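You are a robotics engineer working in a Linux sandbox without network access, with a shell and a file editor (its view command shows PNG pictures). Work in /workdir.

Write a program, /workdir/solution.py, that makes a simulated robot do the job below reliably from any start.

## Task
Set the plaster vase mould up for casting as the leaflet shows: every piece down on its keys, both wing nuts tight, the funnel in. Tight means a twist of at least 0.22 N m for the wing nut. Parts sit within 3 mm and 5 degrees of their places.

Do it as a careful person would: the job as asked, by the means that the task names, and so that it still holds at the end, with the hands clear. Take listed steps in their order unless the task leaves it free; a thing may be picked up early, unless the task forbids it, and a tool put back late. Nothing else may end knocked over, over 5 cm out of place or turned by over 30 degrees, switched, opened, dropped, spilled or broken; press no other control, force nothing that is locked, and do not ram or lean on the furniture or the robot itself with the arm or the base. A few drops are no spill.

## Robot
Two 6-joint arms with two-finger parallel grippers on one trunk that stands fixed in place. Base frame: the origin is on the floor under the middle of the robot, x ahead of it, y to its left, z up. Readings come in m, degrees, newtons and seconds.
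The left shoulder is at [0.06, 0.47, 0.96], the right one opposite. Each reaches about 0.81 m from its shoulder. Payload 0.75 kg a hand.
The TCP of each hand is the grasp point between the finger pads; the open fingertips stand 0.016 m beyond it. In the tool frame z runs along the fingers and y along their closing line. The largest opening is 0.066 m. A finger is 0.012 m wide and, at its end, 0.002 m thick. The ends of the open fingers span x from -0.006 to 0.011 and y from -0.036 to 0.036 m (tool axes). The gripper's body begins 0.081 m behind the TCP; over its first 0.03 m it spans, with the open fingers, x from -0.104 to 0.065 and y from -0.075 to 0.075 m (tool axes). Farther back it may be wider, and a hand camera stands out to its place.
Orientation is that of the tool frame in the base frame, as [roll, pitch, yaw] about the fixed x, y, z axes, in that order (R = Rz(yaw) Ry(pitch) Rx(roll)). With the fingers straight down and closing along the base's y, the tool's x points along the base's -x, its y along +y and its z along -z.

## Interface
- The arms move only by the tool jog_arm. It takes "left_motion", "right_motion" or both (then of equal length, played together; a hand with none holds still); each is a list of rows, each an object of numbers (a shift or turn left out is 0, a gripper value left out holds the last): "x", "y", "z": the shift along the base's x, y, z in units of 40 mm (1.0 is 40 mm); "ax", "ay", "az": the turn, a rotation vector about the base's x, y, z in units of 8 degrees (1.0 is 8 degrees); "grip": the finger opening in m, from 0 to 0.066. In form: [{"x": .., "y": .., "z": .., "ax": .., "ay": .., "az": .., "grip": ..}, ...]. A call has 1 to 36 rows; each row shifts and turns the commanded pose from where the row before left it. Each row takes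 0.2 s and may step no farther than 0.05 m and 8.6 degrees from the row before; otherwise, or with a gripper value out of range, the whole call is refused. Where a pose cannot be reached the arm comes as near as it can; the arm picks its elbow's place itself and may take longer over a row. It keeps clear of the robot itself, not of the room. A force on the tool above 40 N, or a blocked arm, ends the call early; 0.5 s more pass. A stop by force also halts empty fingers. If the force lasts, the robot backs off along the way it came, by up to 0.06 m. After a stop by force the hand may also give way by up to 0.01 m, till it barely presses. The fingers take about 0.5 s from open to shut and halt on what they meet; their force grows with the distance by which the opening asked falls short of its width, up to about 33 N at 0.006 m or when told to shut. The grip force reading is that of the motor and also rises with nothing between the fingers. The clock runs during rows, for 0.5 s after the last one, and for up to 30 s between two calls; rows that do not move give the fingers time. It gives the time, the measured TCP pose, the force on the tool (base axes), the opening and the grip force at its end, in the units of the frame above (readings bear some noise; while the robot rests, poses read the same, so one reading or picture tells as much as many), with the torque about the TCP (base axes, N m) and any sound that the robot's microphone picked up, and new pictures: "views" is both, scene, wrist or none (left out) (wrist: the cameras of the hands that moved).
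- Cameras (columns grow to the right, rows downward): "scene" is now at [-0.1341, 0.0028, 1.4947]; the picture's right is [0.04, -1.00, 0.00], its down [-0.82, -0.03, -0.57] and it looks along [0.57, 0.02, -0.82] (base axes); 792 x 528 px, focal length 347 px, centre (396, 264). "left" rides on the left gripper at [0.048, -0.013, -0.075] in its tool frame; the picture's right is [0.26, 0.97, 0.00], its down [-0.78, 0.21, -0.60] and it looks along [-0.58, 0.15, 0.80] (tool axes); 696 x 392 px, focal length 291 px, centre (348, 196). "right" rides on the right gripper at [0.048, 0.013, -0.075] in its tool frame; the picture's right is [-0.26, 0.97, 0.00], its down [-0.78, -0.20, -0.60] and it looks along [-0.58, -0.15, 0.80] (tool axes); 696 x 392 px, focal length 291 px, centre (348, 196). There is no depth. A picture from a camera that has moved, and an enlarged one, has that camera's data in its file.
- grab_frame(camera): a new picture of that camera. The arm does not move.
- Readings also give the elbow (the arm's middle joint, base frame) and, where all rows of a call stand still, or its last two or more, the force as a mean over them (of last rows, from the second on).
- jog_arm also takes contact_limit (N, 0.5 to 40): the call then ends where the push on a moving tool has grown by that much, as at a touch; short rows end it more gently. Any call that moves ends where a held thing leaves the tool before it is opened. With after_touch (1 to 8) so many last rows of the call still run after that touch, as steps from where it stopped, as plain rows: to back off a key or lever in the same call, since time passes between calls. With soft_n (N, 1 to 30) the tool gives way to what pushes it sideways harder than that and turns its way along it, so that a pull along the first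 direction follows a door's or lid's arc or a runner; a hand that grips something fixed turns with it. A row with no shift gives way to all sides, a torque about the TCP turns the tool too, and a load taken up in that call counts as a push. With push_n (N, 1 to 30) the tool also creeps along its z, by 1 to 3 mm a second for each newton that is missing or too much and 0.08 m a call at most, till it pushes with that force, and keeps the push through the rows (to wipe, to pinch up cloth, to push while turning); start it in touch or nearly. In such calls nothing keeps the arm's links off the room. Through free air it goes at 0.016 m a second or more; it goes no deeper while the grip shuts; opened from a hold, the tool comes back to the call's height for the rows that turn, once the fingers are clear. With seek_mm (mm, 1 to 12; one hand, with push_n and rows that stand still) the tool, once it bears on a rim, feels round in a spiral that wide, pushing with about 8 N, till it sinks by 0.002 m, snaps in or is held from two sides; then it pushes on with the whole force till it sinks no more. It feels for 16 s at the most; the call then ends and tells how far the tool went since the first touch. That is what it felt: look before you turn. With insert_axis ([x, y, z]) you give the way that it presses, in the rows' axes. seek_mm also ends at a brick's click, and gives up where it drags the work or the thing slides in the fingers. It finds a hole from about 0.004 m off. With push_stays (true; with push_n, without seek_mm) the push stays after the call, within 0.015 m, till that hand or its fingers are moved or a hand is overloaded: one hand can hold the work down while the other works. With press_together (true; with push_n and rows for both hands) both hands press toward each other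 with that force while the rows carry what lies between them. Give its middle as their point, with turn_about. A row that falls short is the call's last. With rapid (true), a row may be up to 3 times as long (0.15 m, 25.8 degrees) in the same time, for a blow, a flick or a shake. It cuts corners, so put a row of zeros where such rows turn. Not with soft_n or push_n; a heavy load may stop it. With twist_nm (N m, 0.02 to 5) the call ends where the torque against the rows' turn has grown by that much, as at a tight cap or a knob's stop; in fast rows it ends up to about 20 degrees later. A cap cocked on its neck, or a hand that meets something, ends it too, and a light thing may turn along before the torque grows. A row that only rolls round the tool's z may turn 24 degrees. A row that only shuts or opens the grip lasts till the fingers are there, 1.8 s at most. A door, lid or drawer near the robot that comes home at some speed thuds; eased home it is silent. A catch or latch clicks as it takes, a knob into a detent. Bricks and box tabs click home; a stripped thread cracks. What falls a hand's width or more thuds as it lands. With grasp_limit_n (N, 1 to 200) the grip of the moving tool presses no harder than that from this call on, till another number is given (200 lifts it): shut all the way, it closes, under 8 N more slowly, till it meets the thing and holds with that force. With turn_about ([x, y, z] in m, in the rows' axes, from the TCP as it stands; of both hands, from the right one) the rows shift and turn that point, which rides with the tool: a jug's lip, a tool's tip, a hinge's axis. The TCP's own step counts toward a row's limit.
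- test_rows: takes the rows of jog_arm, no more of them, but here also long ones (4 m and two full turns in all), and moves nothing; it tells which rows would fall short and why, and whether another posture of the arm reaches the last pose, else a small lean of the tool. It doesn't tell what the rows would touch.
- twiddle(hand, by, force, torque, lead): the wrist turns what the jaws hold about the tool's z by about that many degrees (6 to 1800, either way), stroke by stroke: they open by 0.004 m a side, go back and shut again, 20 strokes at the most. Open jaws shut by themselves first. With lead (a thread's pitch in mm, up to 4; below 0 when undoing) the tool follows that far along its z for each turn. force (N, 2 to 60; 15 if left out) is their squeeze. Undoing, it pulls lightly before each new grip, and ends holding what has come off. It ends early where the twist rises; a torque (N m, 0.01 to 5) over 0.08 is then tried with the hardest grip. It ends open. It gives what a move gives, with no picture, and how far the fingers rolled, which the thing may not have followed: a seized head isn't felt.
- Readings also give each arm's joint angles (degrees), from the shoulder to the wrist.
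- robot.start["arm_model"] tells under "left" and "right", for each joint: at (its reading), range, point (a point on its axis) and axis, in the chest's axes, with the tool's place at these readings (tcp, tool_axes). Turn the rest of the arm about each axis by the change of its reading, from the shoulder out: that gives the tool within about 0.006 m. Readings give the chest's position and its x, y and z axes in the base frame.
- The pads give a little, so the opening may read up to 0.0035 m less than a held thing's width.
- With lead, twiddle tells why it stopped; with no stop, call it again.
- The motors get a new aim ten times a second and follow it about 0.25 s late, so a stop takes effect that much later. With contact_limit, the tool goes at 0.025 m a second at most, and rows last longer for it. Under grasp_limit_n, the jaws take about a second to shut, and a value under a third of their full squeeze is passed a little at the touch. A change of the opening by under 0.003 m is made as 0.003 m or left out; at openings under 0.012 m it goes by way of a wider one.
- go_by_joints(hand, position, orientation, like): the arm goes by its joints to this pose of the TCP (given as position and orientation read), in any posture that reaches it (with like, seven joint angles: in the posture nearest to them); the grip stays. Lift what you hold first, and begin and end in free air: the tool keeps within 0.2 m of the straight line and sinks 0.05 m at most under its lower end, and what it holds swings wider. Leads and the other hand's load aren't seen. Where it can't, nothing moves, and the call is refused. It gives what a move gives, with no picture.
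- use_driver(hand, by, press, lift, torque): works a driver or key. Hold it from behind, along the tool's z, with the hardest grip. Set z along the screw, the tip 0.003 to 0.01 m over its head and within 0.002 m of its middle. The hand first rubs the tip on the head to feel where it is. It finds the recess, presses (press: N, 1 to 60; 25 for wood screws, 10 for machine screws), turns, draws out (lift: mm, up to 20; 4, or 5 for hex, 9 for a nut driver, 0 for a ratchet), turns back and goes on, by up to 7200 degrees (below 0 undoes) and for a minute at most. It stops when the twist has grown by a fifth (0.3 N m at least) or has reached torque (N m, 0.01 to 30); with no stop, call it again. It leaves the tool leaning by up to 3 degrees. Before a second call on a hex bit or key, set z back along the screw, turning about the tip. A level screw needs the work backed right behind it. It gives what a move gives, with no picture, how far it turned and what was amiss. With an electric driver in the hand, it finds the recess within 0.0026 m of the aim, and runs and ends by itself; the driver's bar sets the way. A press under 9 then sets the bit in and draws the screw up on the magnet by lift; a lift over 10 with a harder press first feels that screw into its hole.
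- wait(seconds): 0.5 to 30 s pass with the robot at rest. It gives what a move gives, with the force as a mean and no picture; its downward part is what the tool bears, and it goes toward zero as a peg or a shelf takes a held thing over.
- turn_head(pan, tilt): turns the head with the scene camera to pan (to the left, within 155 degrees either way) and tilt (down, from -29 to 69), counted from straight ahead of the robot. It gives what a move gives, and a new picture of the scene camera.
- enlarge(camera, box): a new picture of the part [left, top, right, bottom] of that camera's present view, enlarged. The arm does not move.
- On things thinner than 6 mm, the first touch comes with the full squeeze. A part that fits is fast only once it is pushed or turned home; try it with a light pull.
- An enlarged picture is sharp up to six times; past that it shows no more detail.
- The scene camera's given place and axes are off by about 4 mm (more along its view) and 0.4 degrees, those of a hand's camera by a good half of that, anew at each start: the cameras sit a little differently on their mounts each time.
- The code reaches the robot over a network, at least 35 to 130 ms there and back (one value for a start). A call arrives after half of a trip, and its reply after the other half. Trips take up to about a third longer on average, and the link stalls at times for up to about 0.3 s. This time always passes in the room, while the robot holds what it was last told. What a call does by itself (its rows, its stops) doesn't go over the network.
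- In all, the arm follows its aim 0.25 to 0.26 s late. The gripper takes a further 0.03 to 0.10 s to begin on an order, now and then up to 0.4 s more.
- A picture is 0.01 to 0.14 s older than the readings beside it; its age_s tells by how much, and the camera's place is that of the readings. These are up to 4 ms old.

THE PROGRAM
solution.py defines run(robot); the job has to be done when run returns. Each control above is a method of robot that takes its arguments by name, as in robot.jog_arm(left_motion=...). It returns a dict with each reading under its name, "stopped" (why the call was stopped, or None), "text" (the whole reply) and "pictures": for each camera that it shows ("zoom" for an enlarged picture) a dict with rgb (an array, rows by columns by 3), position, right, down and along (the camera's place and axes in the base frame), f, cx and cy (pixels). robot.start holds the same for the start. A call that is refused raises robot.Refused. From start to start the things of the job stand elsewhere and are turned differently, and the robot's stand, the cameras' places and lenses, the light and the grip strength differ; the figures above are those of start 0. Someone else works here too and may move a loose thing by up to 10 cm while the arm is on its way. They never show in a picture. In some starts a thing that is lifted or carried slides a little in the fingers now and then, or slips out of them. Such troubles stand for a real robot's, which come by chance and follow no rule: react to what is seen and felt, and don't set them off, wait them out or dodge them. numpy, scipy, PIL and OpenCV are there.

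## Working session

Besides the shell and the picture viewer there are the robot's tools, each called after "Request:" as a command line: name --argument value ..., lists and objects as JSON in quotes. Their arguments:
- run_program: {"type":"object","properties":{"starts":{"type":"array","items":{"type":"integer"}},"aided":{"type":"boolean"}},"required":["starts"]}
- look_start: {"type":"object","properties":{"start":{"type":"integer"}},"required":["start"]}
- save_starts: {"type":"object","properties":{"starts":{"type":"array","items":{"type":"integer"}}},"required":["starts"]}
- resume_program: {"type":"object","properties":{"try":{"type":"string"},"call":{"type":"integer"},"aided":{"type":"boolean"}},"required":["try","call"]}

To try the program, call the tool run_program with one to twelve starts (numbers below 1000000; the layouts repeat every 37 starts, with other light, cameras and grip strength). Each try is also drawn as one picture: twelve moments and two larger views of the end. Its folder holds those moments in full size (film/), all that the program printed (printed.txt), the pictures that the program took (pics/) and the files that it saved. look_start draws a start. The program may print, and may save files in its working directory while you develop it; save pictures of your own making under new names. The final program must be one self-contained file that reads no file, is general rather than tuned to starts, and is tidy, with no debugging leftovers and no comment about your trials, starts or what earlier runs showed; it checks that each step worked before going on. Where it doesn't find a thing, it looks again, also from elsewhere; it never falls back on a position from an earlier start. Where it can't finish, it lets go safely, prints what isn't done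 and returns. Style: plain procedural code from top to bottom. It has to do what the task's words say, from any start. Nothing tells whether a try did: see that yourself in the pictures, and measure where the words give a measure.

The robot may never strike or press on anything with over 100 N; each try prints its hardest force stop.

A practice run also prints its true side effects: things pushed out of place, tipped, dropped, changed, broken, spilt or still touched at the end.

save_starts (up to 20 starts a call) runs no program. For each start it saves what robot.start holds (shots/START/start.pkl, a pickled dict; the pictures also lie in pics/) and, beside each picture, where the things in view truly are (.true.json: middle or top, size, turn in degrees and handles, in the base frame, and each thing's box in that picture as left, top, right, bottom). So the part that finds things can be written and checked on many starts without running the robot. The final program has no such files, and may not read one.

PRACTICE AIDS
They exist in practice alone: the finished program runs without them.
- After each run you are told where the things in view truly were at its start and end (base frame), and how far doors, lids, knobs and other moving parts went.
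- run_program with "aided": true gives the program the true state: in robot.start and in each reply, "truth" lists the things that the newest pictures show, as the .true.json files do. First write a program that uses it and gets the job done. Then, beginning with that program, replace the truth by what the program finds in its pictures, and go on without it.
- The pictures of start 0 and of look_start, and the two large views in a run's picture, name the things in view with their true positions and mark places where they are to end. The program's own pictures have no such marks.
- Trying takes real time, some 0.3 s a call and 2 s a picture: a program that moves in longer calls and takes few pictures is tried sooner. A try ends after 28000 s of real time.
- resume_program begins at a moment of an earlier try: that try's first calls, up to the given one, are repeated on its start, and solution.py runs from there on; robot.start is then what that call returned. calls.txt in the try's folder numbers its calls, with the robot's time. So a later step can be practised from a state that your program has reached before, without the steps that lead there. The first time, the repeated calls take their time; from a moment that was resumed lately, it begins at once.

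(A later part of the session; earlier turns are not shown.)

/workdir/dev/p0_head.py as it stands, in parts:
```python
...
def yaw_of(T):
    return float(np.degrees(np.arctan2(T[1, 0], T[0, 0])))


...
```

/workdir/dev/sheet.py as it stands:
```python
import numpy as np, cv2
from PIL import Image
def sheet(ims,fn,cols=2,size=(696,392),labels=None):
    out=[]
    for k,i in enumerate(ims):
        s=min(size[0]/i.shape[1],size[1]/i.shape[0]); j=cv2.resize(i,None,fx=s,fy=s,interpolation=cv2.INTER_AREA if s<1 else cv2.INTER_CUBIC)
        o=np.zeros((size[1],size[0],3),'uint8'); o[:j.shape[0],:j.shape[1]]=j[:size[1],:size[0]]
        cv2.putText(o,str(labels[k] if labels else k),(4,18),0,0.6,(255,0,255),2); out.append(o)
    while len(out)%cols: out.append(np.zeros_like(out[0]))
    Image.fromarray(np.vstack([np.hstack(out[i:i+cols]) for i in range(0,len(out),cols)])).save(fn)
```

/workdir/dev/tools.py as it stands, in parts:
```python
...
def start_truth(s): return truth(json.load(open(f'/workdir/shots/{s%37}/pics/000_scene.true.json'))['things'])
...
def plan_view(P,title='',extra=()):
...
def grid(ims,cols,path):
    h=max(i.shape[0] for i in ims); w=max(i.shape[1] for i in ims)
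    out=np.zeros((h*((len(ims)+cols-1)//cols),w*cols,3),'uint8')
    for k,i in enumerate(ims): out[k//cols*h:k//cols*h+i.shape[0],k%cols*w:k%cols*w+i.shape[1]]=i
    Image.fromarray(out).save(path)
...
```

```bash
cd /workdir/dev; cat p2_fit.py
```

```text
# ---------------------------------------------------------------- fitting shapes to pictures
# A view rides on a rig (a hand or the head); poses maps the names of rigs and things to poses.

def camera_pose(picture):
    T = np.eye(4)
    axes = np.array([picture[k] for k in ("right", "down", "along")], float).T
    u, _, vt = np.linalg.svd(axes)
    T[:3, :3], T[:3, 3] = u @ vt, picture["position"]
    return T


def make_view(picture, rig, mount):
    return {"rig": rig, "mount": mount, "f": picture["f"], "blurs": {},
            "centre": np.array([picture["cx"], picture["cy"]]) - 0.5,
            "rgb": np.asarray(picture["rgb"], np.float32)[..., :3]}


def blurred(view, step):
    if step not in view["blurs"]:
        view["blurs"][step] = cv2.GaussianBlur(view["rgb"], (0, 0), 0.8 * step)
    return view["blurs"][step]


def project(view, camera, points):
    """Pixels and depths of points."""
    q = (points - camera[:3, 3]) @ camera[:3, :3]
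    depth = np.maximum(q[..., 2], 1e-3)
    return view["centre"] + view["f"] * q[..., :2] / depth[..., None], depth


def sample(image, pixels):
    pixels = pixels.astype(np.float32)
    return cv2.remap(image, pixels[..., 0], pixels[..., 1], cv2.INTER_LINEAR,
                     borderMode=cv2.BORDER_REPLICATE)


def within(view, pixels, margin=3):
    height, width = view["rgb"].shape[:2]
    return np.all((pixels >= margin) & (pixels <= (width - 1 - margin, height - 1 - margin)), axis=-1)


def hidden(points, eye, solids):
    """Which points lie behind one of the solids, given as (planes, pose)."""
    behind = np.zeros(len(points), bool)
    for planes, T in solids:
        back = inv(T)
        near = carry(back, points) @ planes[:, :3].T + planes[:, 3] + 0.2 * MM
        rate = planes[:, :3] @ carry(back, eye) + planes[:, 3] + 0.2 * MM - near
        cross = -near / np.where(np.abs(rate) < 1e-12, 1e-12, rate)
        enter = np.where(rate < 0, cross, 0).max(axis=1)
        leave = np.where(rate >= 0, cross, 1).min(axis=1)
        behind |= np.maximum(enter, 0) < np.minimum(leave, 1)
    return behind


def outline(form, eye):
    """Points and tangents of the edges that face an eye, all in the thing's own frame."""
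    edges = form["edges"]
    sight = eye - edges[:, :3]
    sight /= np.linalg.norm(sight, axis=1)[:, None]
    one, two = (np.sum(sight * edges[:, k:k + 3], axis=1) for k in (6, 9))
    low, high = np.minimum(one, two), np.maximum(one, two)
    shown = np.where(edges[:, 12] > 0, low > 0.05, high > 0.05)
    rows = [edges[shown, :6]]
    for x, y, z0, r0, z1, r1 in form["cones"]:
        spread = (r0 + (r1 - r0) / (z1 - z0) * (eye[2] - z0)) / np.hypot(eye[0] - x, eye[1] - y)
        if abs(spread) < 0.95:
            for side in (-1, 1):
                a = np.arctan2(eye[1] - y, eye[0] - x) + side * np.arccos(spread)
                ends = [np.array([x + r * np.cos(a), y + r * np.sin(a), z]) / MM
                        for z, r in ((z0, r0), (z1, r1))]
                rows.append(line(*ends, Z, Z)[:, :6])
    rows = np.vstack(rows)
    return rows[:, :3], rows[:, 3:]


def visible_edges(view, poses, name, forms):
    """The thing's edge samples that a view shows: own points, pixels, picture normals, depths."""
    camera, T = poses[view["rig"]] @ view["mount"], poses[name]
    own, tangents = outline(forms[name], carry(inv(T), camera[:3, 3]))
    points = carry(T, own)
    pixels, depth = project(view, camera, points)
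    along = project(view, camera, points + 1e-4 * tangents @ T[:3, :3].T)[0] - pixels
    length = np.linalg.norm(along, axis=1)
    keep = within(view, pixels) & (depth > 0.015) & (length * depth / view["f"] > 2e-5)
    keep[keep] = ~hidden(points[keep], camera[:3, 3], solids_of(poses, forms))
    normals = along[keep, ::-1] * (-1, 1) / length[keep, None]
    return own[keep], pixels[keep], normals, depth[keep]


def solids_of(poses, forms):
    return [(planes, poses[name]) for name, form in forms.items() if name in poses
            for planes in form["solids"]]


def edges_across(view, pixels, normals, spread):
    """Offsets and strengths of the picture's edges along each sample's normal."""
    step = int(np.clip(np.median(spread) / 2.5, 1, 4))
    count = int(np.clip(3 * spread.max() / step + 2, 4, 30))
    offsets = step * np.arange(-count, count + 1.0)
    grid = pixels[:, None] + offsets[:, None] * normals[:, None]
    along = normals[:, None, ::-1] * (1, -1)
    colours = sum(sample(blurred(view, step), grid + k * step * along) for k in (-1.5, 0, 1.5)) / 3
    change = (colours[:, 2:] - colours[:, :-2]) / 2
    grey = change.mean(axis=2, keepdims=True)
    slope = np.linalg.norm(grey + 2 * (change - grey), axis=2)
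    before, peak, after = slope[:, :-2], slope[:, 1:-1], slope[:, 2:]
    fine = 0.5 * (before - after) / np.minimum(before - 2 * peak + after, -1e-6)
    strength = np.where((peak >= before) & (peak > after), peak ** 2 / (peak ** 2 + 64), 0)
    return offsets[2:-2] + step * np.clip(fine, -0.5, 0.5), strength


def fit(links, poses, forms, free, spreads=(2.0, 1.2, 0.7, 0.4, 0.25)):
    """Moves the free poses till the edges of each (view, thing) link lie on the picture's.

    free maps a name to (expected pose, its slack in mm and degrees about the outer axes).
    Gives for each link the share of its samples that lie on an edge, and their number.
    """
    column = {name: 6 * k for k, name in enumerate(free)}
    support = [(0.0, 0)] * len(links)
    for spread_mm in spreads:
        traces = []
        for k, (view, name) in enumerate(links):
            own, pixels, normals, depth = visible_edges(view, poses, name, forms)
            support[k] = (0.0, 0)
            if len(own) >= 4:
                spread = np.maximum(spread_mm * MM * view["f"] / depth, 0.8)
                traces.append((k, own, pixels, normals, spread,
                               *edges_across(view, pixels, normals, spread)))
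        for _ in range(3):
            H, g = np.zeros((6 * len(free),) * 2), np.zeros(6 * len(free))
            for name, (expected, slack) in free.items():
                shift, turn = gap(expected, poses[name])
                weight = 1 / np.r_[np.array(slack[:3]) * MM, np.radians(slack[3:])] ** 2
                span = np.arange(6) + column[name]
                H[span, span] += weight
                g[span] += weight * np.r_[shift, np.radians(turn)]
            for k, own, pixels, normals, spread, offsets, strength in traces:
                view, name = links[k]
                camera, points = poses[view["rig"]] @ view["mount"], carry(poses[name], own)
                now, depth = project(view, camera, points)
                miss = offsets - np.sum((now - pixels) * normals, axis=1)[:, None]
                pull = strength * np.exp(-0.5 * (miss / spread[:, None]) ** 2)
                total = pull.sum(axis=1)
                support[k] = (float(np.mean(pull.max(axis=1) > 0.15)), len(own))
                error = np.sum(pull * miss, axis=1) / (total + 1e-9)
                weight = total / (total + 0.2) / (1.0 + spread ** 2)
                inward = np.c_[normals * view["f"], -np.sum(normals * (now - view["centre"]), axis=1)]
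                rate = inward / depth[:, None] @ camera[:3, :3].T
                J = np.zeros((len(own), len(g)))
                for key, sign in ((name, 1), (view["rig"], -1)):
                    if key in free:
                        lever = np.cross(points - poses[key][:3, 3], rate)
                        J[:, column[key]:column[key] + 6] += sign * np.c_[rate, lever]
                H += J.T @ (J * weight[:, None])
                g += J.T @ (weight * error)
            step = np.linalg.solve(H, g)
            for name, c in column.items():
                poses[name] = nudged(poses[name], step[c:c + 3], np.degrees(step[c + 3:c + 6]))
    return support


def edge_maps(rgb, bins=8):
    """For each of some directions, how clearly an edge runs across it at each pixel."""
    smooth = cv2.GaussianBlur(rgb, (0, 0), 0.7)
    smooth = 2 * smooth - smooth.mean(axis=2, keepdims=True)
    gx, gy = (cv2.Sobel(smooth, cv2.CV_32F, *d) / 8 for d in ((1, 0), (0, 1)))
    xx, xy, yy = (np.einsum("ijk,ijk->ij", a, b) for a, b in ((gx, gx), (gx, gy), (gy, gy)))
    maps = []
    for a in np.arange(bins) * np.pi / bins:
        across = (xx - yy) * np.float32(np.cos(2 * a)) + xy * np.float32(2 * np.sin(2 * a))
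        maps.append(across / (xx + yy + 100))
    return np.array(maps)


def votes(maps, pixels, normals, low, high):
    """Mean edge match of the samples for each whole shift from low up to high (column, row)."""
    bins, height, width = maps.shape
    total = np.zeros((high[1] - low[1], high[0] - low[0]), np.float32)
    which = np.round(np.arctan2(normals[:, 1], normals[:, 0]) * bins / np.pi).astype(int) % bins
    for (u, v), k in zip(np.round(pixels).astype(int) + low, which):
        u0, v0 = max(u, 0), max(v, 0)
        u1, v1 = min(u + total.shape[1], width), min(v + total.shape[0], height)
        if u1 > u0 and v1 > v0:
            total[v0 - v:v1 - v, u0 - u:u1 - u] += maps[k, v0:v1, u0:u1]
    return total / max(len(pixels), 1)


def peaks(score, count, apart):
    """The (value, column, row) of the highest separate peaks."""
    score, found = score.copy(), []
    for _ in range(count):
        _, value, _, (u, v) = cv2.minMaxLoc(score)
        found.append((value, u, v))
        cv2.circle(score, (u, v), apart, -1.0, -1)
    return found


def likely_shifts(view, poses, names, forms, reach_mm, count=3):
    """Shifts across the view (m, outer axes) that bring the things' edges onto the picture's."""
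    camera = poses[view["rig"]] @ view["mount"]
    seen = [visible_edges(view, poses, name, forms) for name in names]
    pixels, normals, depth = (np.concatenate([s[k] for s in seen]) for k in (1, 2, 3))
    if len(pixels) < 12:
        return []
    per_mm = view["f"] * MM / np.median(depth)
    cell_mm = np.clip(np.ptp(pixels, axis=0).max() / per_mm / 60, 0.6, 1.3)
    scale = min(1.0, 1 / (per_mm * cell_mm))
    maps = edge_maps(cv2.resize(view["rgb"], None, fx=scale, fy=scale, interpolation=cv2.INTER_AREA))
    maps = np.array([cv2.GaussianBlur(m, (0, 0), 1.0) for m in maps])
    reach = int(reach_mm * per_mm * scale) + 2
    score = votes(maps, (pixels + 0.5) * scale - 0.5, normals, (-reach, -reach), (reach + 1, reach + 1))
    return [camera[:3, :2] @ (np.array([u, v]) - reach) * MM / (scale * per_mm)
            for _, u, v in peaks(score, count, 4)]
```

```bash
cd /workdir/dev; cat p3_arm.py
```

```text
# ---------------------------------------------------------------- the arms' kinematics

JOINTS = [0, 1, 3, 4, 5, 6]
PLAY = np.array([0.16, 0.8, 0.35, 0.12, 0.3, 0.2])  # degrees of aim that friction swallows
WIDE = 0.066


def read_pose(reply, hand):
    T = pose(reply[hand + "_position"])
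    T[:3, :3] = Rotation.from_euler("xyz", reply[hand + "_orientation"], degrees=True).as_matrix()
    return T


def new_arm(start, hand):
    """An arm's geometry, from the robot's own model, and what is known of its state."""
    model, chest = start["arm_model"][hand], np.array(start["chest position"])
    points, read = np.array(model["point"])[JOINTS] + chest, read_pose(start, hand)
    tool = pose(model["tcp"] + chest)
    tool[:3, :3] = Rotation.from_matrix(np.array(model["tool_axes"]).T).as_matrix()
    at = np.array(model["at"])[JOINTS]
    return SimpleNamespace(
        name=hand, side=1 if hand == "left" else -1, points=points, tool=tool, at=at,
        axes=np.array(model["axis"])[JOINTS], limits=np.array(model["range"])[JOINTS],
        shoulder=points[1], hand_length=size(tool[:3, 3] - points[4]),
        reach=size(points[2] - points[1]) + size(points[4] - points[2]),
        told_mount=inv(read) @ camera_pose(start["pictures"][hand]), mount=None,
        read=read, aim=read, angles=at, turned=at, way=np.zeros(6), bias=np.zeros(6),
        error=(np.zeros(3), np.zeros(3)), width=start[hand + "_width"], held=None, grasp=None, parked=False)


def forward(arm, angles):
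    """The tool's pose at these joint angles, and its shift (m) and turn for a degree of each."""
    T, axes, points = np.eye(4), [], []
    for point, axis, change in zip(arm.points, arm.axes, angles - arm.at):
        axes.append(T[:3, :3] @ axis)
        points.append(carry(T, point))
        joint = pose(point, axis * change)
        joint[:3, 3] -= joint[:3, :3] @ point
        T = T @ joint
    T = T @ arm.tool
    return T, np.c_[np.radians(np.cross(axes, T[:3, 3] - np.array(points))), axes].T


def solve_joints(arm, goal, angles):
    for _ in range(15):
        T, J = forward(arm, angles)
        step = np.linalg.lstsq(J, np.concatenate(gap(goal, T)), rcond=1e-7)[0]
        angles = angles + step * min(1.0, 25 / (np.abs(step).max() + 1e-9))
        if np.abs(step).max() < 1e-2:
            break
    return angles


def wrist_of(arm, T):
    """From the shoulder to the wrist, for this pose of the tool."""
    return T[:3, 3] - arm.hand_length * T[:3, 2] - arm.shoulder


def spare_reach(arm, T):
    return arm.reach - size(wrist_of(arm, T))


def posture(arm, T):
    """The elbow-up joint angles for a pose of the tool."""
    wrist = wrist_of(arm, T)
    azimuth = np.degrees(np.arctan2(wrist[1], wrist[0]))
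    roll = arm.side * wrap(yaw_of(T) - 180 - azimuth)
    angles = solve_joints(arm, T, np.array([-arm.side * azimuth, 25, 85, 0, 65, roll]))
    angles[5] = wrap(angles[5])
    return angles


def upright(at, yaw, lean=0.0):
    """A pose of the tool with its fingers down; a lean takes the wrist toward the camera's side."""
    return pose(at, (0, 0, yaw)) @ pose(turn=(0, 180 - lean, 0))


def true_pose(arm):
    return nudged(arm.read, *arm.error)


def as_read(arm, T):
    return nudged(T, -arm.error[0], -arm.error[1])


# ---------------------------------------------------------------- moving

def note(job, reply):
    """Takes in a reply's readings."""
    job.reply = reply
    for arm in job.arms:
        arm.read, arm.width = read_pose(reply, arm.name), reply[arm.name + "_width"]
        arm.angles = solve_joints(arm, arm.read, np.array(reply[arm.name + "_joint angles"])[JOINTS])
    return reply


def jog(job, plans, grip=None, **options):
    """Plays the aims of (arm, aims) pairs together; tells whether all of it ran."""
    for first in range(0, len(plans[0][1]), 36):
        motions = {}
        for arm, aims in plans:
            rows = motions[arm.name + "_motion"] = []
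            for aim in aims[first:first + 36]:
                shift, turn = gap(aim, arm.aim)
                rows.append(dict(zip(("x", "y", "z", "ax", "ay", "az"), np.r_[shift / 0.04, turn / 8].tolist())))
                arm.aim, arm.parked = aim, False
            if grip is not None:
                rows[0]["grip"] = float(grip)
        reply = note(job, job.robot.jog_arm(views="none", **motions, **options))
        if reply["stopped"] or "out of reach" in reply["text"]:
            dbg("STOPPED", reply["stopped"], [l for l in reply["text"].split("\n") if "reach" in l])  # DBG
            for arm, _ in plans:
                arm.aim, arm.bias = arm.read, np.zeros(6)
            return False
    return True


def set_grip(job, arms, opening, **options):
    jog(job, [(arm, [arm.aim] * 3) for arm in arms], opening, **options)


def led_aims(arm, path):
    """Aims for a path of joint angles that lead each joint by its play, in the way it turns."""
    aims = []
    for angles in path:
        moves = np.abs(angles - arm.turned) > 0.1
        arm.way = np.where(moves, np.sign(angles - arm.turned), arm.way)
        arm.turned = np.where(moves, angles, arm.turned)
        aims.append(forward(arm, angles + arm.bias + arm.way * PLAY)[0])
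    return aims


def follow(job, paths, free=True, **options):
    """Moves (arm, joint path) pairs together. In free air the miss at the end is learned."""
    for arm, _ in paths:
        arm.turned = arm.angles
    ran = jog(job, [(arm, led_aims(arm, path + path[-1:])) for arm, path in paths], **options)
    if ran and free:
        for arm, path in paths:
            arm.bias = arm.bias + np.clip(path[-1] - arm.angles, -2, 2)
    return ran


def eased(count):
    """Shares of a way, from rest to rest, that take no step longer than one in count."""
    steps = np.minimum(np.minimum(np.arange(1, count + 3), np.arange(count + 2, 0, -1)), 3)
    return np.cumsum(steps) / steps.sum()


def straight(arm, angles, goal, step=0.012):
    """The joint path from these angles along a straight line to a pose, as the arm reads it."""
    start, path = forward(arm, angles)[0], []
    shift, turn = gap(goal, start)
    for share in eased(int(max(size(shift) / step, size(turn) / 3)) + 1):
        angles = solve_joints(arm, in_reach(arm, nudged(start, share * shift, share * turn), 0.003), angles)
        path.append(angles)
    return path


def swept(arm, angles, goal):
    """The joint path on which all joints turn evenly from these angles to those."""
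    shares = np.linspace(0, 1, 6)[:, None]
    stations = [forward(arm, between)[0] for between in angles + shares * (goal - angles)]
    gaps = [gap(b, a) for a, b in zip(stations, stations[1:])]
    count = int(5 * max(max(size(shift) / 0.022, size(turn) / 5) for shift, turn in gaps)) + 1
    return list(angles + eased(count)[:, None] * (goal - angles))


def in_reach(arm, T, spare=0.008):
    """The pose, leant toward the shoulder as far as it takes to reach it."""
    for _ in range(60):
        short = spare - spare_reach(arm, T)
        if short < 1e-4:
            break
        axis = np.cross(T[:3, 2], wrist_of(arm, T))
        T = nudged(T, turn=axis / size(axis) * min(2.0, short / 0.0035))
    return T


def shift_by(job, arm, shift, step=0.012, **options):
    return follow(job, [(arm, straight(arm, arm.angles, nudged(arm.read, shift), step))], **options)


def settle(job, arm, goal, slack):
    """Brings the tool to a true pose with a run-up from above, so that friction holds each joint
    back as it will on the way down from there. Repeats that till the tool is within the slack."""
    goal = in_reach(arm, as_read(arm, goal), 0.003)
    for _ in range(5):
        end = solve_joints(arm, goal, arm.angles)
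        down = solve_joints(arm, raised(goal, -0.008), end) - end
        start = end - np.where(down > -0.05, 1, -1) * np.maximum(np.abs(down), 1.5 * PLAY)
        lead_in = straight(arm, arm.angles, forward(arm, start)[0])
        if not follow(job, [(arm, lead_in + lead_in[-1:] * 2 + list(np.linspace(start, end, 7)[1:]))]):
            return False
        shift, turn = gap(goal, arm.read)
        dbg("   settle", (shift / MM).round(1), turn.round(1))  # DBG
        if size(shift[:2]) < slack and abs(shift[2]) < 0.003 and size(turn) < 0.8:
            break
    return True
```

```bash
cd /workdir/dev; cat p4_find.py; cat build.py; cat tools.py
```

```text
# ---------------------------------------------------------------- finding things

LEVEL = (6, 6, 0.2, 0.1, 0.1, 6)  # the slack of a thing that stands on a level top


def overhead(view, poses, centre, extent, cell):
    """A patch of the table as the same camera would show it if it looked straight down."""
    camera = poses[view["rig"]] @ view["mount"]
    down = pose(camera[:3, 3])
    down[:3, :3] = np.array([-Y, -X, -Z]).T
    columns, rows = np.meshgrid(np.arange(int(extent[1] / cell)), np.arange(int(extent[0] / cell)))
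    corner = np.array(centre) + np.array(extent) / 2
    points = np.dstack([corner[0] - cell * rows, corner[1] - cell * columns, 0 * rows + BOARD])
    coarse = cell * view["f"] / size(np.r_[centre, BOARD] - camera[:3, 3])
    rgb = sample(cv2.GaussianBlur(view["rgb"], (0, 0), 0.4 * coarse), project(view, camera, points)[0])
    return {"rig": view["rig"], "mount": inv(poses[view["rig"]]) @ down, "maps": edge_maps(rgb), "rgb": rgb,
            "f": (camera[2, 3] - BOARD) / cell, "centre": (corner - camera[:2, 3])[::-1] / cell,
            "middle": np.array(centre), "cell": cell}


def likely_poses(patch, poses, name, count):
    """The best (score, pose) guesses for a thing that stands anywhere in an overhead patch."""
    form, (rows, columns) = FORMS[name], patch["rgb"].shape[:2]
    floor = TABLE if name == "board" else BOARD
    level = min(form["dims"][2], 0.012) if name in ("base", "board") else form["dims"][2]
    maps = np.array([cv2.GaussianBlur(m, (0, 0), 1.0) for m in patch["maps"]])
    step = np.degrees(3 * patch["cell"] / (form["dims"][0] / 2))
    yaws = np.linspace(0, form["period"], int(form["period"] / step) + 2)[:-1]
    low, high, scores = (-(columns // 2), -(rows // 2)), (columns // 2, rows // 2), []
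    for yaw in yaws:
        trial = {patch["rig"]: poses[patch["rig"]], name: flat(*patch["middle"], floor, yaw)}
        own, pixels, normals, _ = visible_edges(patch, trial, name, FORMS)
        near = np.flatnonzero(np.abs(own[:, 2] - level) < 0.021)
        near = near[np.linspace(0, len(near) - 1, min(len(near), 90)).astype(int)]
        scores.append(votes(maps, pixels[near], normals[near], low, high))
    height = (poses[patch["rig"]] @ patch["mount"])[2, 3] - floor - level
    return [(value, flat(*(patch["middle"] - (np.array([v, u]) + low[::-1]) * height / patch["f"]), floor,
                         yaws[np.argmax([score[v, u] for score in scores])]))
            for value, u, v in peaks(np.max(scores, axis=0), count, 5)]


def footprint(name, T, margin=0.0):
    length, width = FORMS[name]["dims"][:2] + 2 * margin
    return tuple(T[:2, 3] / MM), (length / MM, width / MM), yaw_of(T)


def overlap(one, two):
    return cv2.rotatedRectangleIntersection(one, two)[0] != cv2.INTERSECT_NONE


def over_board(board, point, margin=0.0):
    return bool(np.all(np.abs(carry(inv(board), point)[:2]) < FORMS["board"]["dims"][:2] / 2 - margin))


def tint_fits(view, poses, name):
    form, camera = FORMS[name], poses[view["rig"]] @ view["mount"]
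    colour = sample(view["rgb"], project(view, camera, carry(poses[name], form["face"]))[0][None])[0].mean(axis=0)
    return colour @ form["tint"] >= 0.5 * size(colour - colour.mean()) * size(form["tint"])


def enough(name):
    """The share of a thing's edges that a picture has to bear out."""
    return 0.58 if name == "funnel" else 0.72


def check_guess(view, poses, name, guess):
    """Fits a thing from a guess; gives the share of its edges that the view bears out, and its pose.
    The share is None where the view shows too little of the place."""
    trial, eye = poses | {name: guess}, (poses[view["rig"]] @ view["mount"])[:3, 3]
    (share, count), = fit([(view, name)], trial, FORMS, {name: (guess, LEVEL)}, (2.5, 1.5, 0.9, 0.6))
    middle = carry(trial[name], FORMS[name]["dims"] * Z / 2)
    if name != "board" and abs(guess[2, 3] - BOARD) < 0.004 and not over_board(poses["board"], middle, -0.002):
        lower = nudged(trial[name], (middle - eye) * (TABLE - guess[2, 3]) / (middle - eye)[2])
        return check_guess(view, poses, name, lower)
    if count < 0.3 * len(outline(FORMS[name], carry(inv(guess), eye))[0]):
        return None, guess
    return share * (1 if tint_fits(view, trial, name) else 0.7), trial[name]


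def leaflet_frame(board):
    """The middle of the board's far edge, with x pointing away; the leaflet stands behind it."""
    return flat(*board[:2, 3], TABLE, wrap(yaw_of(board) + 90, 180)) @ pose((FORMS["board"]["dims"][1] / 2, 0, 0))


def search(patches, poses, name):
    """Looks for a thing in (view, patch) pairs, where nothing else is known to be; gives its pose or None."""
    count = 16 if name.startswith("nut") else 6
    guesses = [(value, T, view) for view, patch in patches for value, T in likely_poses(patch, poses, name, count)]
    taken = [footprint(other, poses[other], -0.007) for other in poses if other in FORMS and other != "board"]
    checks = []
    for _, T, view in sorted(guesses, key=lambda guess: -guess[0]):
        behind = carry(inv(leaflet_frame(poses["board"])), T[:3, 3]) if "board" in poses else np.zeros(3)
        if (behind[0] < 0.06 or abs(behind[1]) > 0.3) and len(checks) < count and \
                not any(overlap(footprint(name, T, -0.005), place) for place in taken):
            checks.append(check_guess(view, poses, name, T))
    share, T = max(checks, key=lambda check: check[0] or 0.0, default=(None, None))
    dbg("  search", name, share and round(share, 2), T is not None and (T[:3, 3].round(3), round(yaw_of(T))))  # DBG
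    return T if (share or 0.0) > enough(name) else None
"""build.py [extra files]: concatenates the parts into solution.py"""
import glob,sys
parts=sorted(glob.glob('/workdir/dev/p[0-9]_*.py'))
src=''.join(open(f).read() for f in parts+['/workdir/dev/'+a for a in sys.argv[1:]])
open('/workdir/solution.py','w').write(src); compile(src,'solution.py','exec'); print(len(src.splitlines()),'lines')
import sys,json,pickle,glob,time
sys.path.insert(0,'/workdir/dev')
from sheet import sheet
from PIL import Image
for _f in sorted(glob.glob('/workdir/dev/p[0-9]_*.py')): exec(compile(open(_f).read(),_f,'exec'))
np.set_printoptions(precision=4,suppress=True,linewidth=170)
def loadpic(path):
    c=json.load(open(path+'.json')); c['rgb']=np.array(Image.open(path+'.png').convert('RGB')); return c
def overlay(view,poses,names,forms,scale=1):
    im=cv2.resize(view['rgb'],None,fx=scale,fy=scale,interpolation=cv2.INTER_CUBIC).clip(0,255).astype('uint8')
    for n in names:
        own,px,nr,d=visible_edges(view,poses,n,forms)
        for p in px: cv2.circle(im,tuple(((p+.5)*scale*16-8).astype(int)),12,(255,0,0),-1,cv2.LINE_AA,4)
    return im
def tpose(t):
    return flat(t['centre'][0],t['centre'][1],t['foot_top_z'][0],t['yaw'])
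KIND={'mould clamp base':'base','white mould foot':'foot','blue mould half':'blue','pink mould half':'pink','yellow mould top':'top','wooden clamp bar':'bar','green slip funnel':'funnel','wing nut':'nut','mould ware board':'board'}
def truth(things):
    P={}
    for t in things:
        k=KIND.get(t['name'])
        if k is None: continue
        if k in('blue','pink','nut'): k+='2' if k+'1' in P else '1'
        P[k]=tpose(t)
    return P
def start_truth(s): return truth(json.load(open(f'/workdir/shots/{s%37}/pics/000_scene.true.json'))['things'])
def read_pose(r,h):
    T=np.eye(4); T[:3,:3]=Rotation.from_euler('xyz',r[h+'_orientation'],degrees=True).as_matrix(); T[:3,3]=r[h+'_position']; return T
def plan_view(P,title='',extra=()):
    im=np.full((330,620,3),255,'uint8'); px=lambda p:(int(310-p[1]*600),int(330-(p[0]-.18)*600))
    for n,T in list(P.items())+list(extra):
        k=n.rstrip('12*')
        if k not in SHAPES: continue
        d=SHAPES[k]['dims']/2
        c=carry(T,np.array([[1,1,0],[1,-1,0],[-1,-1,0],[-1,1,0]])*d)
        col=(255,0,0) if n.endswith('*') else {'blue':(0,0,255),'pink':(255,0,255),'top':(200,200,0),'funnel':(0,160,0),'bar':(140,70,0),'board':(255,170,0)}.get(k,(0,0,0))
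        cv2.polylines(im,[np.array([px(p) for p in c])],True,col,1,cv2.LINE_AA)
        if k in('blue','pink'):
            c=carry(T,[[0,0,0],[.028,0,0]]); cv2.line(im,px(c[0]),px(c[1]),(255,0,0))
        if k=='board': cv2.circle(im,px(carry(T,[.2,0,0])),9,col)
    for y in(.47,-.47): cv2.circle(im,px((.06,y)),int(.59*600),(180,180,180))
    cv2.putText(im,title,(5,15),0,.5,(0,0,0)); return im
def grid(ims,cols,path):
    h=max(i.shape[0] for i in ims); w=max(i.shape[1] for i in ims)
    out=np.zeros((h*((len(ims)+cols-1)//cols),w*cols,3),'uint8')
    for k,i in enumerate(ims): out[k//cols*h:k//cols*h+i.shape[0],k%cols*w:k%cols*w+i.shape[1]]=i
    Image.fromarray(out).save(path)
def dbg(*a): DBG.append(' '.join(str(x) for x in a))
```

```bash
cd /workdir/dev; cat x_data.py; ls ../runs/006_start0 ../runs/006_start0/pics ../shots/0 ../shots/0/pics; python3 -c "
import json
d=json.load(open('/workdir/shots/0/pics/000_scene.true.json'))
for t in d['things']: print(t)
"
```

```text
def run(robot):
    import pickle
    job=SimpleNamespace(robot=robot,arms=[new_arm(robot.start,h) for h in('left','right')])
    note(job,robot.start)
    for arm in job.arms:
        print(arm.name,'model gap',[g.round(4) for g in gap(arm.read,forward(arm,arm.at)[0])],arm.reach,arm.hand_length)
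        T=upright((0.3,0.45*arm.side,1.0),0)
        follow(job,[(arm,swept(arm,arm.angles,posture(arm,T)))])
        print('park',[g.round(4) for g in gap(arm.read,T)],arm.bias.round(2))
        r=note(job,robot.go_by_joints(hand=arm.name,position=T[:3,3].tolist(),orientation=Rotation.from_matrix(T[:3,:3]).as_euler('xyz',degrees=True).tolist()))
        arm.aim=T; arm.bias=np.zeros(6)
        print('gbj',[g.round(4) for g in gap(arm.read,T)],(arm.angles-posture(arm,T)).round(2),r['time_s'],r['text'][:150].replace('\n','|'))
    r=robot.turn_head(pan=0,tilt=52); pic=r['pictures']['scene']; things=r['truth']
    things=things['things'] if isinstance(things,dict) else things
    view=make_view(pic,'head',np.eye(4)); cam=camera_pose(pic); out={'full':pic,'tiles':[],'zooms':{},'things':things}
    def zoom(points,least=132):
        px=project(view,cam,np.array(points))[0]; c=(px.min(0)+px.max(0))/2; w=max(np.ptp(px[:,0]),1.5*np.ptp(px[:,1]),least)
        b=[int(c[0]-w/2),int(c[1]-w/3),int(c[0]+w/2),int(c[1]+w/3)]
        return robot.enlarge(camera='scene',box=b)['pictures']['zoom']
    for y in(.28,0,-.28): out['tiles'].append(zoom(box((.25,.72),(y-.25,y+.25),(.76,))))
    for k,t in enumerate(things):
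        if 'board' in t['name'] or 'leaflet' in t['name']: continue
        out['zooms'][k]=zoom([t['centre']])
    pickle.dump(out,open('survey.pkl','wb'))
    rng=np.random.default_rng(int(robot.start['left_position'][0]*1e4)); log=[]
    for arm in job.arms:
        for at,yaw in(((.42,.06*arm.side,.96),90*arm.side*-1),((.36,.25*arm.side,.88),30)):
            T=upright(at,yaw)
            if spare_reach(arm,T)<.01: T=upright((.38,.09*arm.side,.96),yaw)
            path=swept(arm,arm.angles,posture(arm,T)); follow(job,[(arm,path)])
            print(arm.name,'far',(gap(arm.read,T)[0]/MM).round(1),gap(arm.read,T)[1].round(1),arm.bias.round(2))
            for k in range(5):
                G=nudged(T,rng.normal(0,[3,3,3,1,1][k],3)*MM,rng.normal(0,[1,1,1,.2,.2][k],3)) if k else T
                for again in range(2):
                    before,bias=arm.angles,arm.bias; path=straight(arm,arm.angles,G); follow(job,[(arm,path)])
                    log.append((arm.name,before,path[-1],arm.angles,bias))
                    print('  ',k,again,(gap(arm.read,G)[0]/MM).round(1),gap(arm.read,G)[1].round(1),'want',(path[-1]-before).round(2),'miss',(path[-1]-arm.angles).round(2))
            a=arm.angles; note(job,robot.wait(seconds=5)); print('creep',(arm.angles-a).round(2))
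        follow(job,[(arm,swept(arm,arm.angles,posture(arm,upright((0.3,0.45*arm.side,1.0),0))))])
    pickle.dump(log,open('servo.pkl','wb'))
../runs/006_start0:
calls.txt
film
film.png
pics
printed.txt
servo.pkl
solution.py
survey.pkl

../runs/006_start0/pics:
000_left.json
000_left.png
000_right.json
000_right.png
000_scene.json
000_scene.png
007_scene.json
007_scene.png
008_zoom.json
008_zoom.png
009_zoom.json
009_zoom.png
010_zoom.json
010_zoom.png
011_zoom.json
011_zoom.png
012_zoom.json
012_zoom.png
013_zoom.json
013_zoom.png
014_zoom.json
014_zoom.png
015_zoom.json
015_zoom.png
016_zoom.json
016_zoom.png
017_zoom.json
017_zoom.png
018_zoom.json
018_zoom.png
019_zoom.json
019_zoom.png
020_zoom.json
020_zoom.png
021_zoom.json
021_zoom.png

../shots/0:
pics
start.pkl

../shots/0/pics:
000_left.json
000_left.png
000_left.true.json
000_right.json
000_right.png
000_right.true.json
000_scene.json
000_scene.png
000_scene.true.json
{'name': 'mould clamp base', 'centre': [0.53, 0.08, 0.834], 'size': [0.2, 0.11, 0.148], 'yaw': -90.0, 'tilt': 0, 'foot_top_z': [0.76, 0.908], 'box': [340, 180, 414, 236]}
{'name': 'white mould foot', 'centre': [0.39, 0.28, 0.772], 'size': [0.112, 0.056, 0.024], 'yaw': -90.0, 'tilt': 0, 'foot_top_z': [0.76, 0.783], 'box': [273, 244, 321, 266]}
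{'name': 'blue mould half', 'centre': [0.49, 0.26, 0.781], 'size': [0.056, 0.056, 0.042], 'yaw': -90.0, 'tilt': 0, 'foot_top_z': [0.76, 0.801], 'box': [298, 212, 324, 236]}
{'name': 'blue mould half', 'centre': [0.59, 0.36, 0.781], 'size': [0.056, 0.056, 0.042], 'yaw': 0.0, 'tilt': 0, 'foot_top_z': [0.76, 0.801], 'box': [270, 185, 296, 208]}
{'name': 'pink mould half', 'centre': [0.59, 0.26, 0.781], 'size': [0.056, 0.056, 0.042], 'yaw': 90.0, 'tilt': 0, 'foot_top_z': [0.76, 0.801], 'box': [305, 187, 329, 210]}
{'name': 'pink mould half', 'centre': [0.49, 0.36, 0.781], 'size': [0.056, 0.056, 0.042], 'yaw': 0.0, 'tilt': 0, 'foot_top_z': [0.76, 0.801], 'box': [261, 210, 289, 235]}
{'name': 'yellow mould top', 'centre': [0.377, -0.235, 0.768], 'size': [0.112, 0.056, 0.016], 'yaw': -159.0, 'tilt': 0, 'foot_top_z': [0.76, 0.776], 'box': [476, 246, 518, 289]}
{'name': 'wooden clamp bar', 'centre': [0.336, 0.045, 0.766], 'size': [0.184, 0.036, 0.012], 'yaw': -101.0, 'tilt': 0, 'foot_top_z': [0.76, 0.772], 'box': [349, 263, 424, 291]}
{'name': 'green slip funnel', 'centre': [0.578, -0.129, 0.786], 'size': [0.05, 0.05, 0.052], 'yaw': -4.0, 'tilt': 0, 'foot_top_z': [0.76, 0.812], 'box': [444, 192, 462, 211]}
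{'name': 'wing nut', 'centre': [0.598, -0.072, 0.77], 'size': [0.04, 0.018, 0.02], 'yaw': 29.0, 'tilt': 0, 'foot_top_z': [0.76, 0.78], 'box': [428, 195, 435, 207]}
{'name': 'wing nut', 'centre': [0.337, -0.111, 0.77], 'size': [0.04, 0.018, 0.02], 'yaw': -37.0, 'tilt': 0, 'foot_top_z': [0.76, 0.78], 'box': [444, 270, 454, 283]}
{'name': 'mould ware board', 'centre': [0.49, 0.08, 0.763], 'size': [0.8, 0.32, 0.026], 'yaw': -90.0, 'tilt': 0, 'foot_top_z': [0.75, 0.776], 'box': [216, 186, 532, 287]}
{'name': 'mould leaflet', 'centre': [0.759, 0.063, 0.883], 'size': [0.42, 0.193, 0.265], 'yaw': -90.0, 'tilt': 0, 'foot_top_z': [0.75, 1.015], 'box': [311, 76, 466, 192]}
```

View /workdir/start0/pics/000_scene.png

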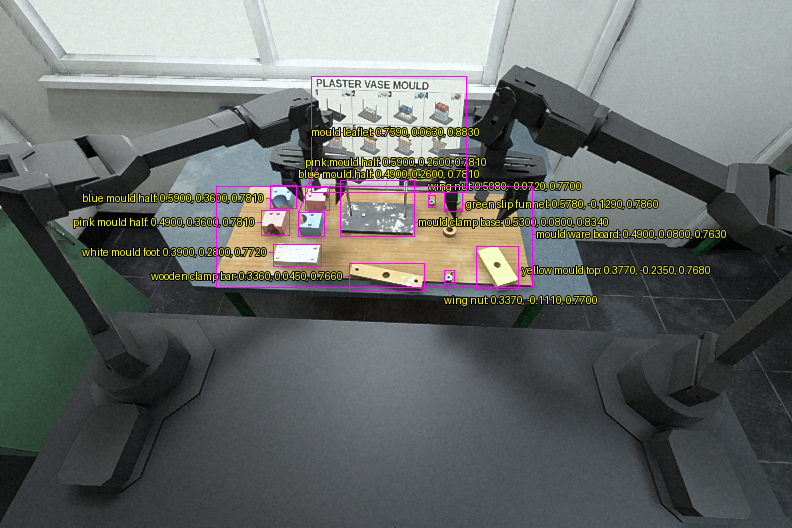

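```bash
cd /workdir/dev; cat > /tmp/a.py <<'E'
exec(open('/workdir/dev/tools.py').read())
ims=[plan_view(start_truth(s),str(s)) for s in range(12)]
grid(ims,3,'/tmp/layouts.png')
for s in range(12):
    P=start_truth(s); print(s,'base',P['base'][:2,3].round(3),round(yaw_of(P['base'])),'board',P['board'][:2,3].round(3),round(yaw_of(P['board'])))
E
python3 /tmp/a.py; sed -n 1,200p ../runs/006_start0/printed.txt | head -12; head -30 ../runs/006_start0/calls.txt
```

```text
0 base [0.53 0.08] -90 board [0.49 0.08] -90
1 base [0.526 0.091] -90 board [0.486 0.09 ] -90
2 base [0.53 0.08] -90 board [0.49 0.08] -90
3 base [ 0.469 -0.032] -15 board [ 0.425 -0.061] -90
4 base [0.53 0.08] -90 board [0.49 0.08] -90
5 base [0.434 0.064] -90 board [0.428 0.08 ] -90
6 base [0.515 0.108] -90 board [0.475 0.109] -90
7 base [ 0.475 -0.056] -90 board [ 0.435 -0.057] -90
8 base [0.478 0.008] 96 board [0.48  0.021] -91
9 base [ 0.48 -0.07] -90 board [ 0.44 -0.07] -90
10 base [0.471 0.04 ] -90 board [0.431 0.039] -90
11 base [0.526 0.096] -90 board [0.486 0.096] -90
left model gap [array([ 0.0001, -0.0003,  0.    ]), array([ 0.0363, -0.0059, -0.0326])] 0.6058675494018388 0.1997300678415746
park [array([-0.0006,  0.0006,  0.0042]), array([-0.7002, -0.0988, -0.2006])] [ 0.56  0.32  0.39 -0.56 -0.59  0.8 ]
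gbj [array([-0.0008,  0.0007, -0.0001]), array([-0.2998,  0.2003, -0.0995])] [-0.41 -0.04  0.06  0.32  0.16 -0.58] 5.4 time_s: 5.4|left_position: [0.2992, 0.4507, 0.9999]|left_orientation: [-179.7, -0.2, 179.9]|left_ft_force: [0.1, 0.7, 1.6]|left_moment: [-0.06, 0.13, 
right model gap [array([-0.0001,  0.    ,  0.    ]), array([ 0.0269,  0.0573, -0.0234])] 0.605847835537568 0.19972746431074517
park [array([-0.0019, -0.0013,  0.0042]), array([ 0.6003,  0.0984, -0.3005])] [ 0.62  0.42  0.31 -0.49 -0.77  0.48]
gbj [array([-0.0007, -0.0004,  0.0001]), array([0.2995, 0.3005, 0.1992])] [-0.35  0.04 -0.05  0.33  0.29 -0.61] 11.4 time_s: 11.4|left_position: [0.2989, 0.4501, 0.9985]|left_orientation: [180.0, -0.5, -180.0]|left_ft_force: [-0.2, -0.2, 0.5]|left_moment: [0.0, 0.04,
left far [ -2.    1.1 -13. ] [ 1.1  1.  -0.2] [-0.06 -0.66 -0.79 -0.02  0.26  0.09]
   0 0 [ 1.3  1.5 -4.6] [0.4 0.3 0.2] want [-0.07 -0.83 -0.98 -0.02  0.33  0.12] miss [ 0.19 -0.42 -0.12  0.04  0.04 -0.01]
   0 1 [-0.6 -1.1 -1.4] [ 0.   0.1 -0.1] want [ 0.19 -0.42 -0.12  0.04  0.04 -0.01] miss [-0.1  -0.2   0.1  -0.08  0.04 -0.  ]
   1 0 [ 0.6  0.3 -3.3] [0.4 0.5 0.3] want [-0.23 -0.73  0.7  -0.13 -0.37 -1.57] miss [ 0.09 -0.72  0.69 -0.07 -0.58 -0.24]
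   1 1 [-0.9 -1.4  0. ] [-0.2 -0.1 -0.4] want [ 0.09 -0.72  0.69 -0.07 -0.58 -0.24] miss [-0.15  0.13 -0.22 -0.04  0.34  0.21]
   2 0 [0.7 2.6 5.7] [-0.3 -0.3  0.3] want [-0.03  0.73 -1.74  0.54  1.21  1.4 ] miss [ 0.21  0.89 -0.52  0.07  0.07 -0.09]
1 4.6 s jog_arm
2 5.4 s go_by_joints
3 10.6 s jog_arm
4 11.4 s go_by_joints
5 12.4 s turn_head
6 12.6 s enlarge
7 12.6 s enlarge
8 12.7 s enlarge
9 12.8 s enlarge
10 12.9 s enlarge
11 12.9 s enlarge
12 13.0 s enlarge
13 13.1 s enlarge
14 13.2 s enlarge
15 13.3 s enlarge
16 13.4 s enlarge
17 13.5 s enlarge
18 13.6 s enlarge
19 13.7 s enlarge
20 19.5 s jog_arm
21 20.9 s jog_arm
22 22.3 s jog_arm
23 23.6 s jog_arm
24 25.1 s jog_arm
25 26.4 s jog_arm
26 28.1 s jog_arm
27 29.5 s jog_arm
28 30.8 s jog_arm
29 32.2 s jog_arm
30 33.6 s jog_arm
```

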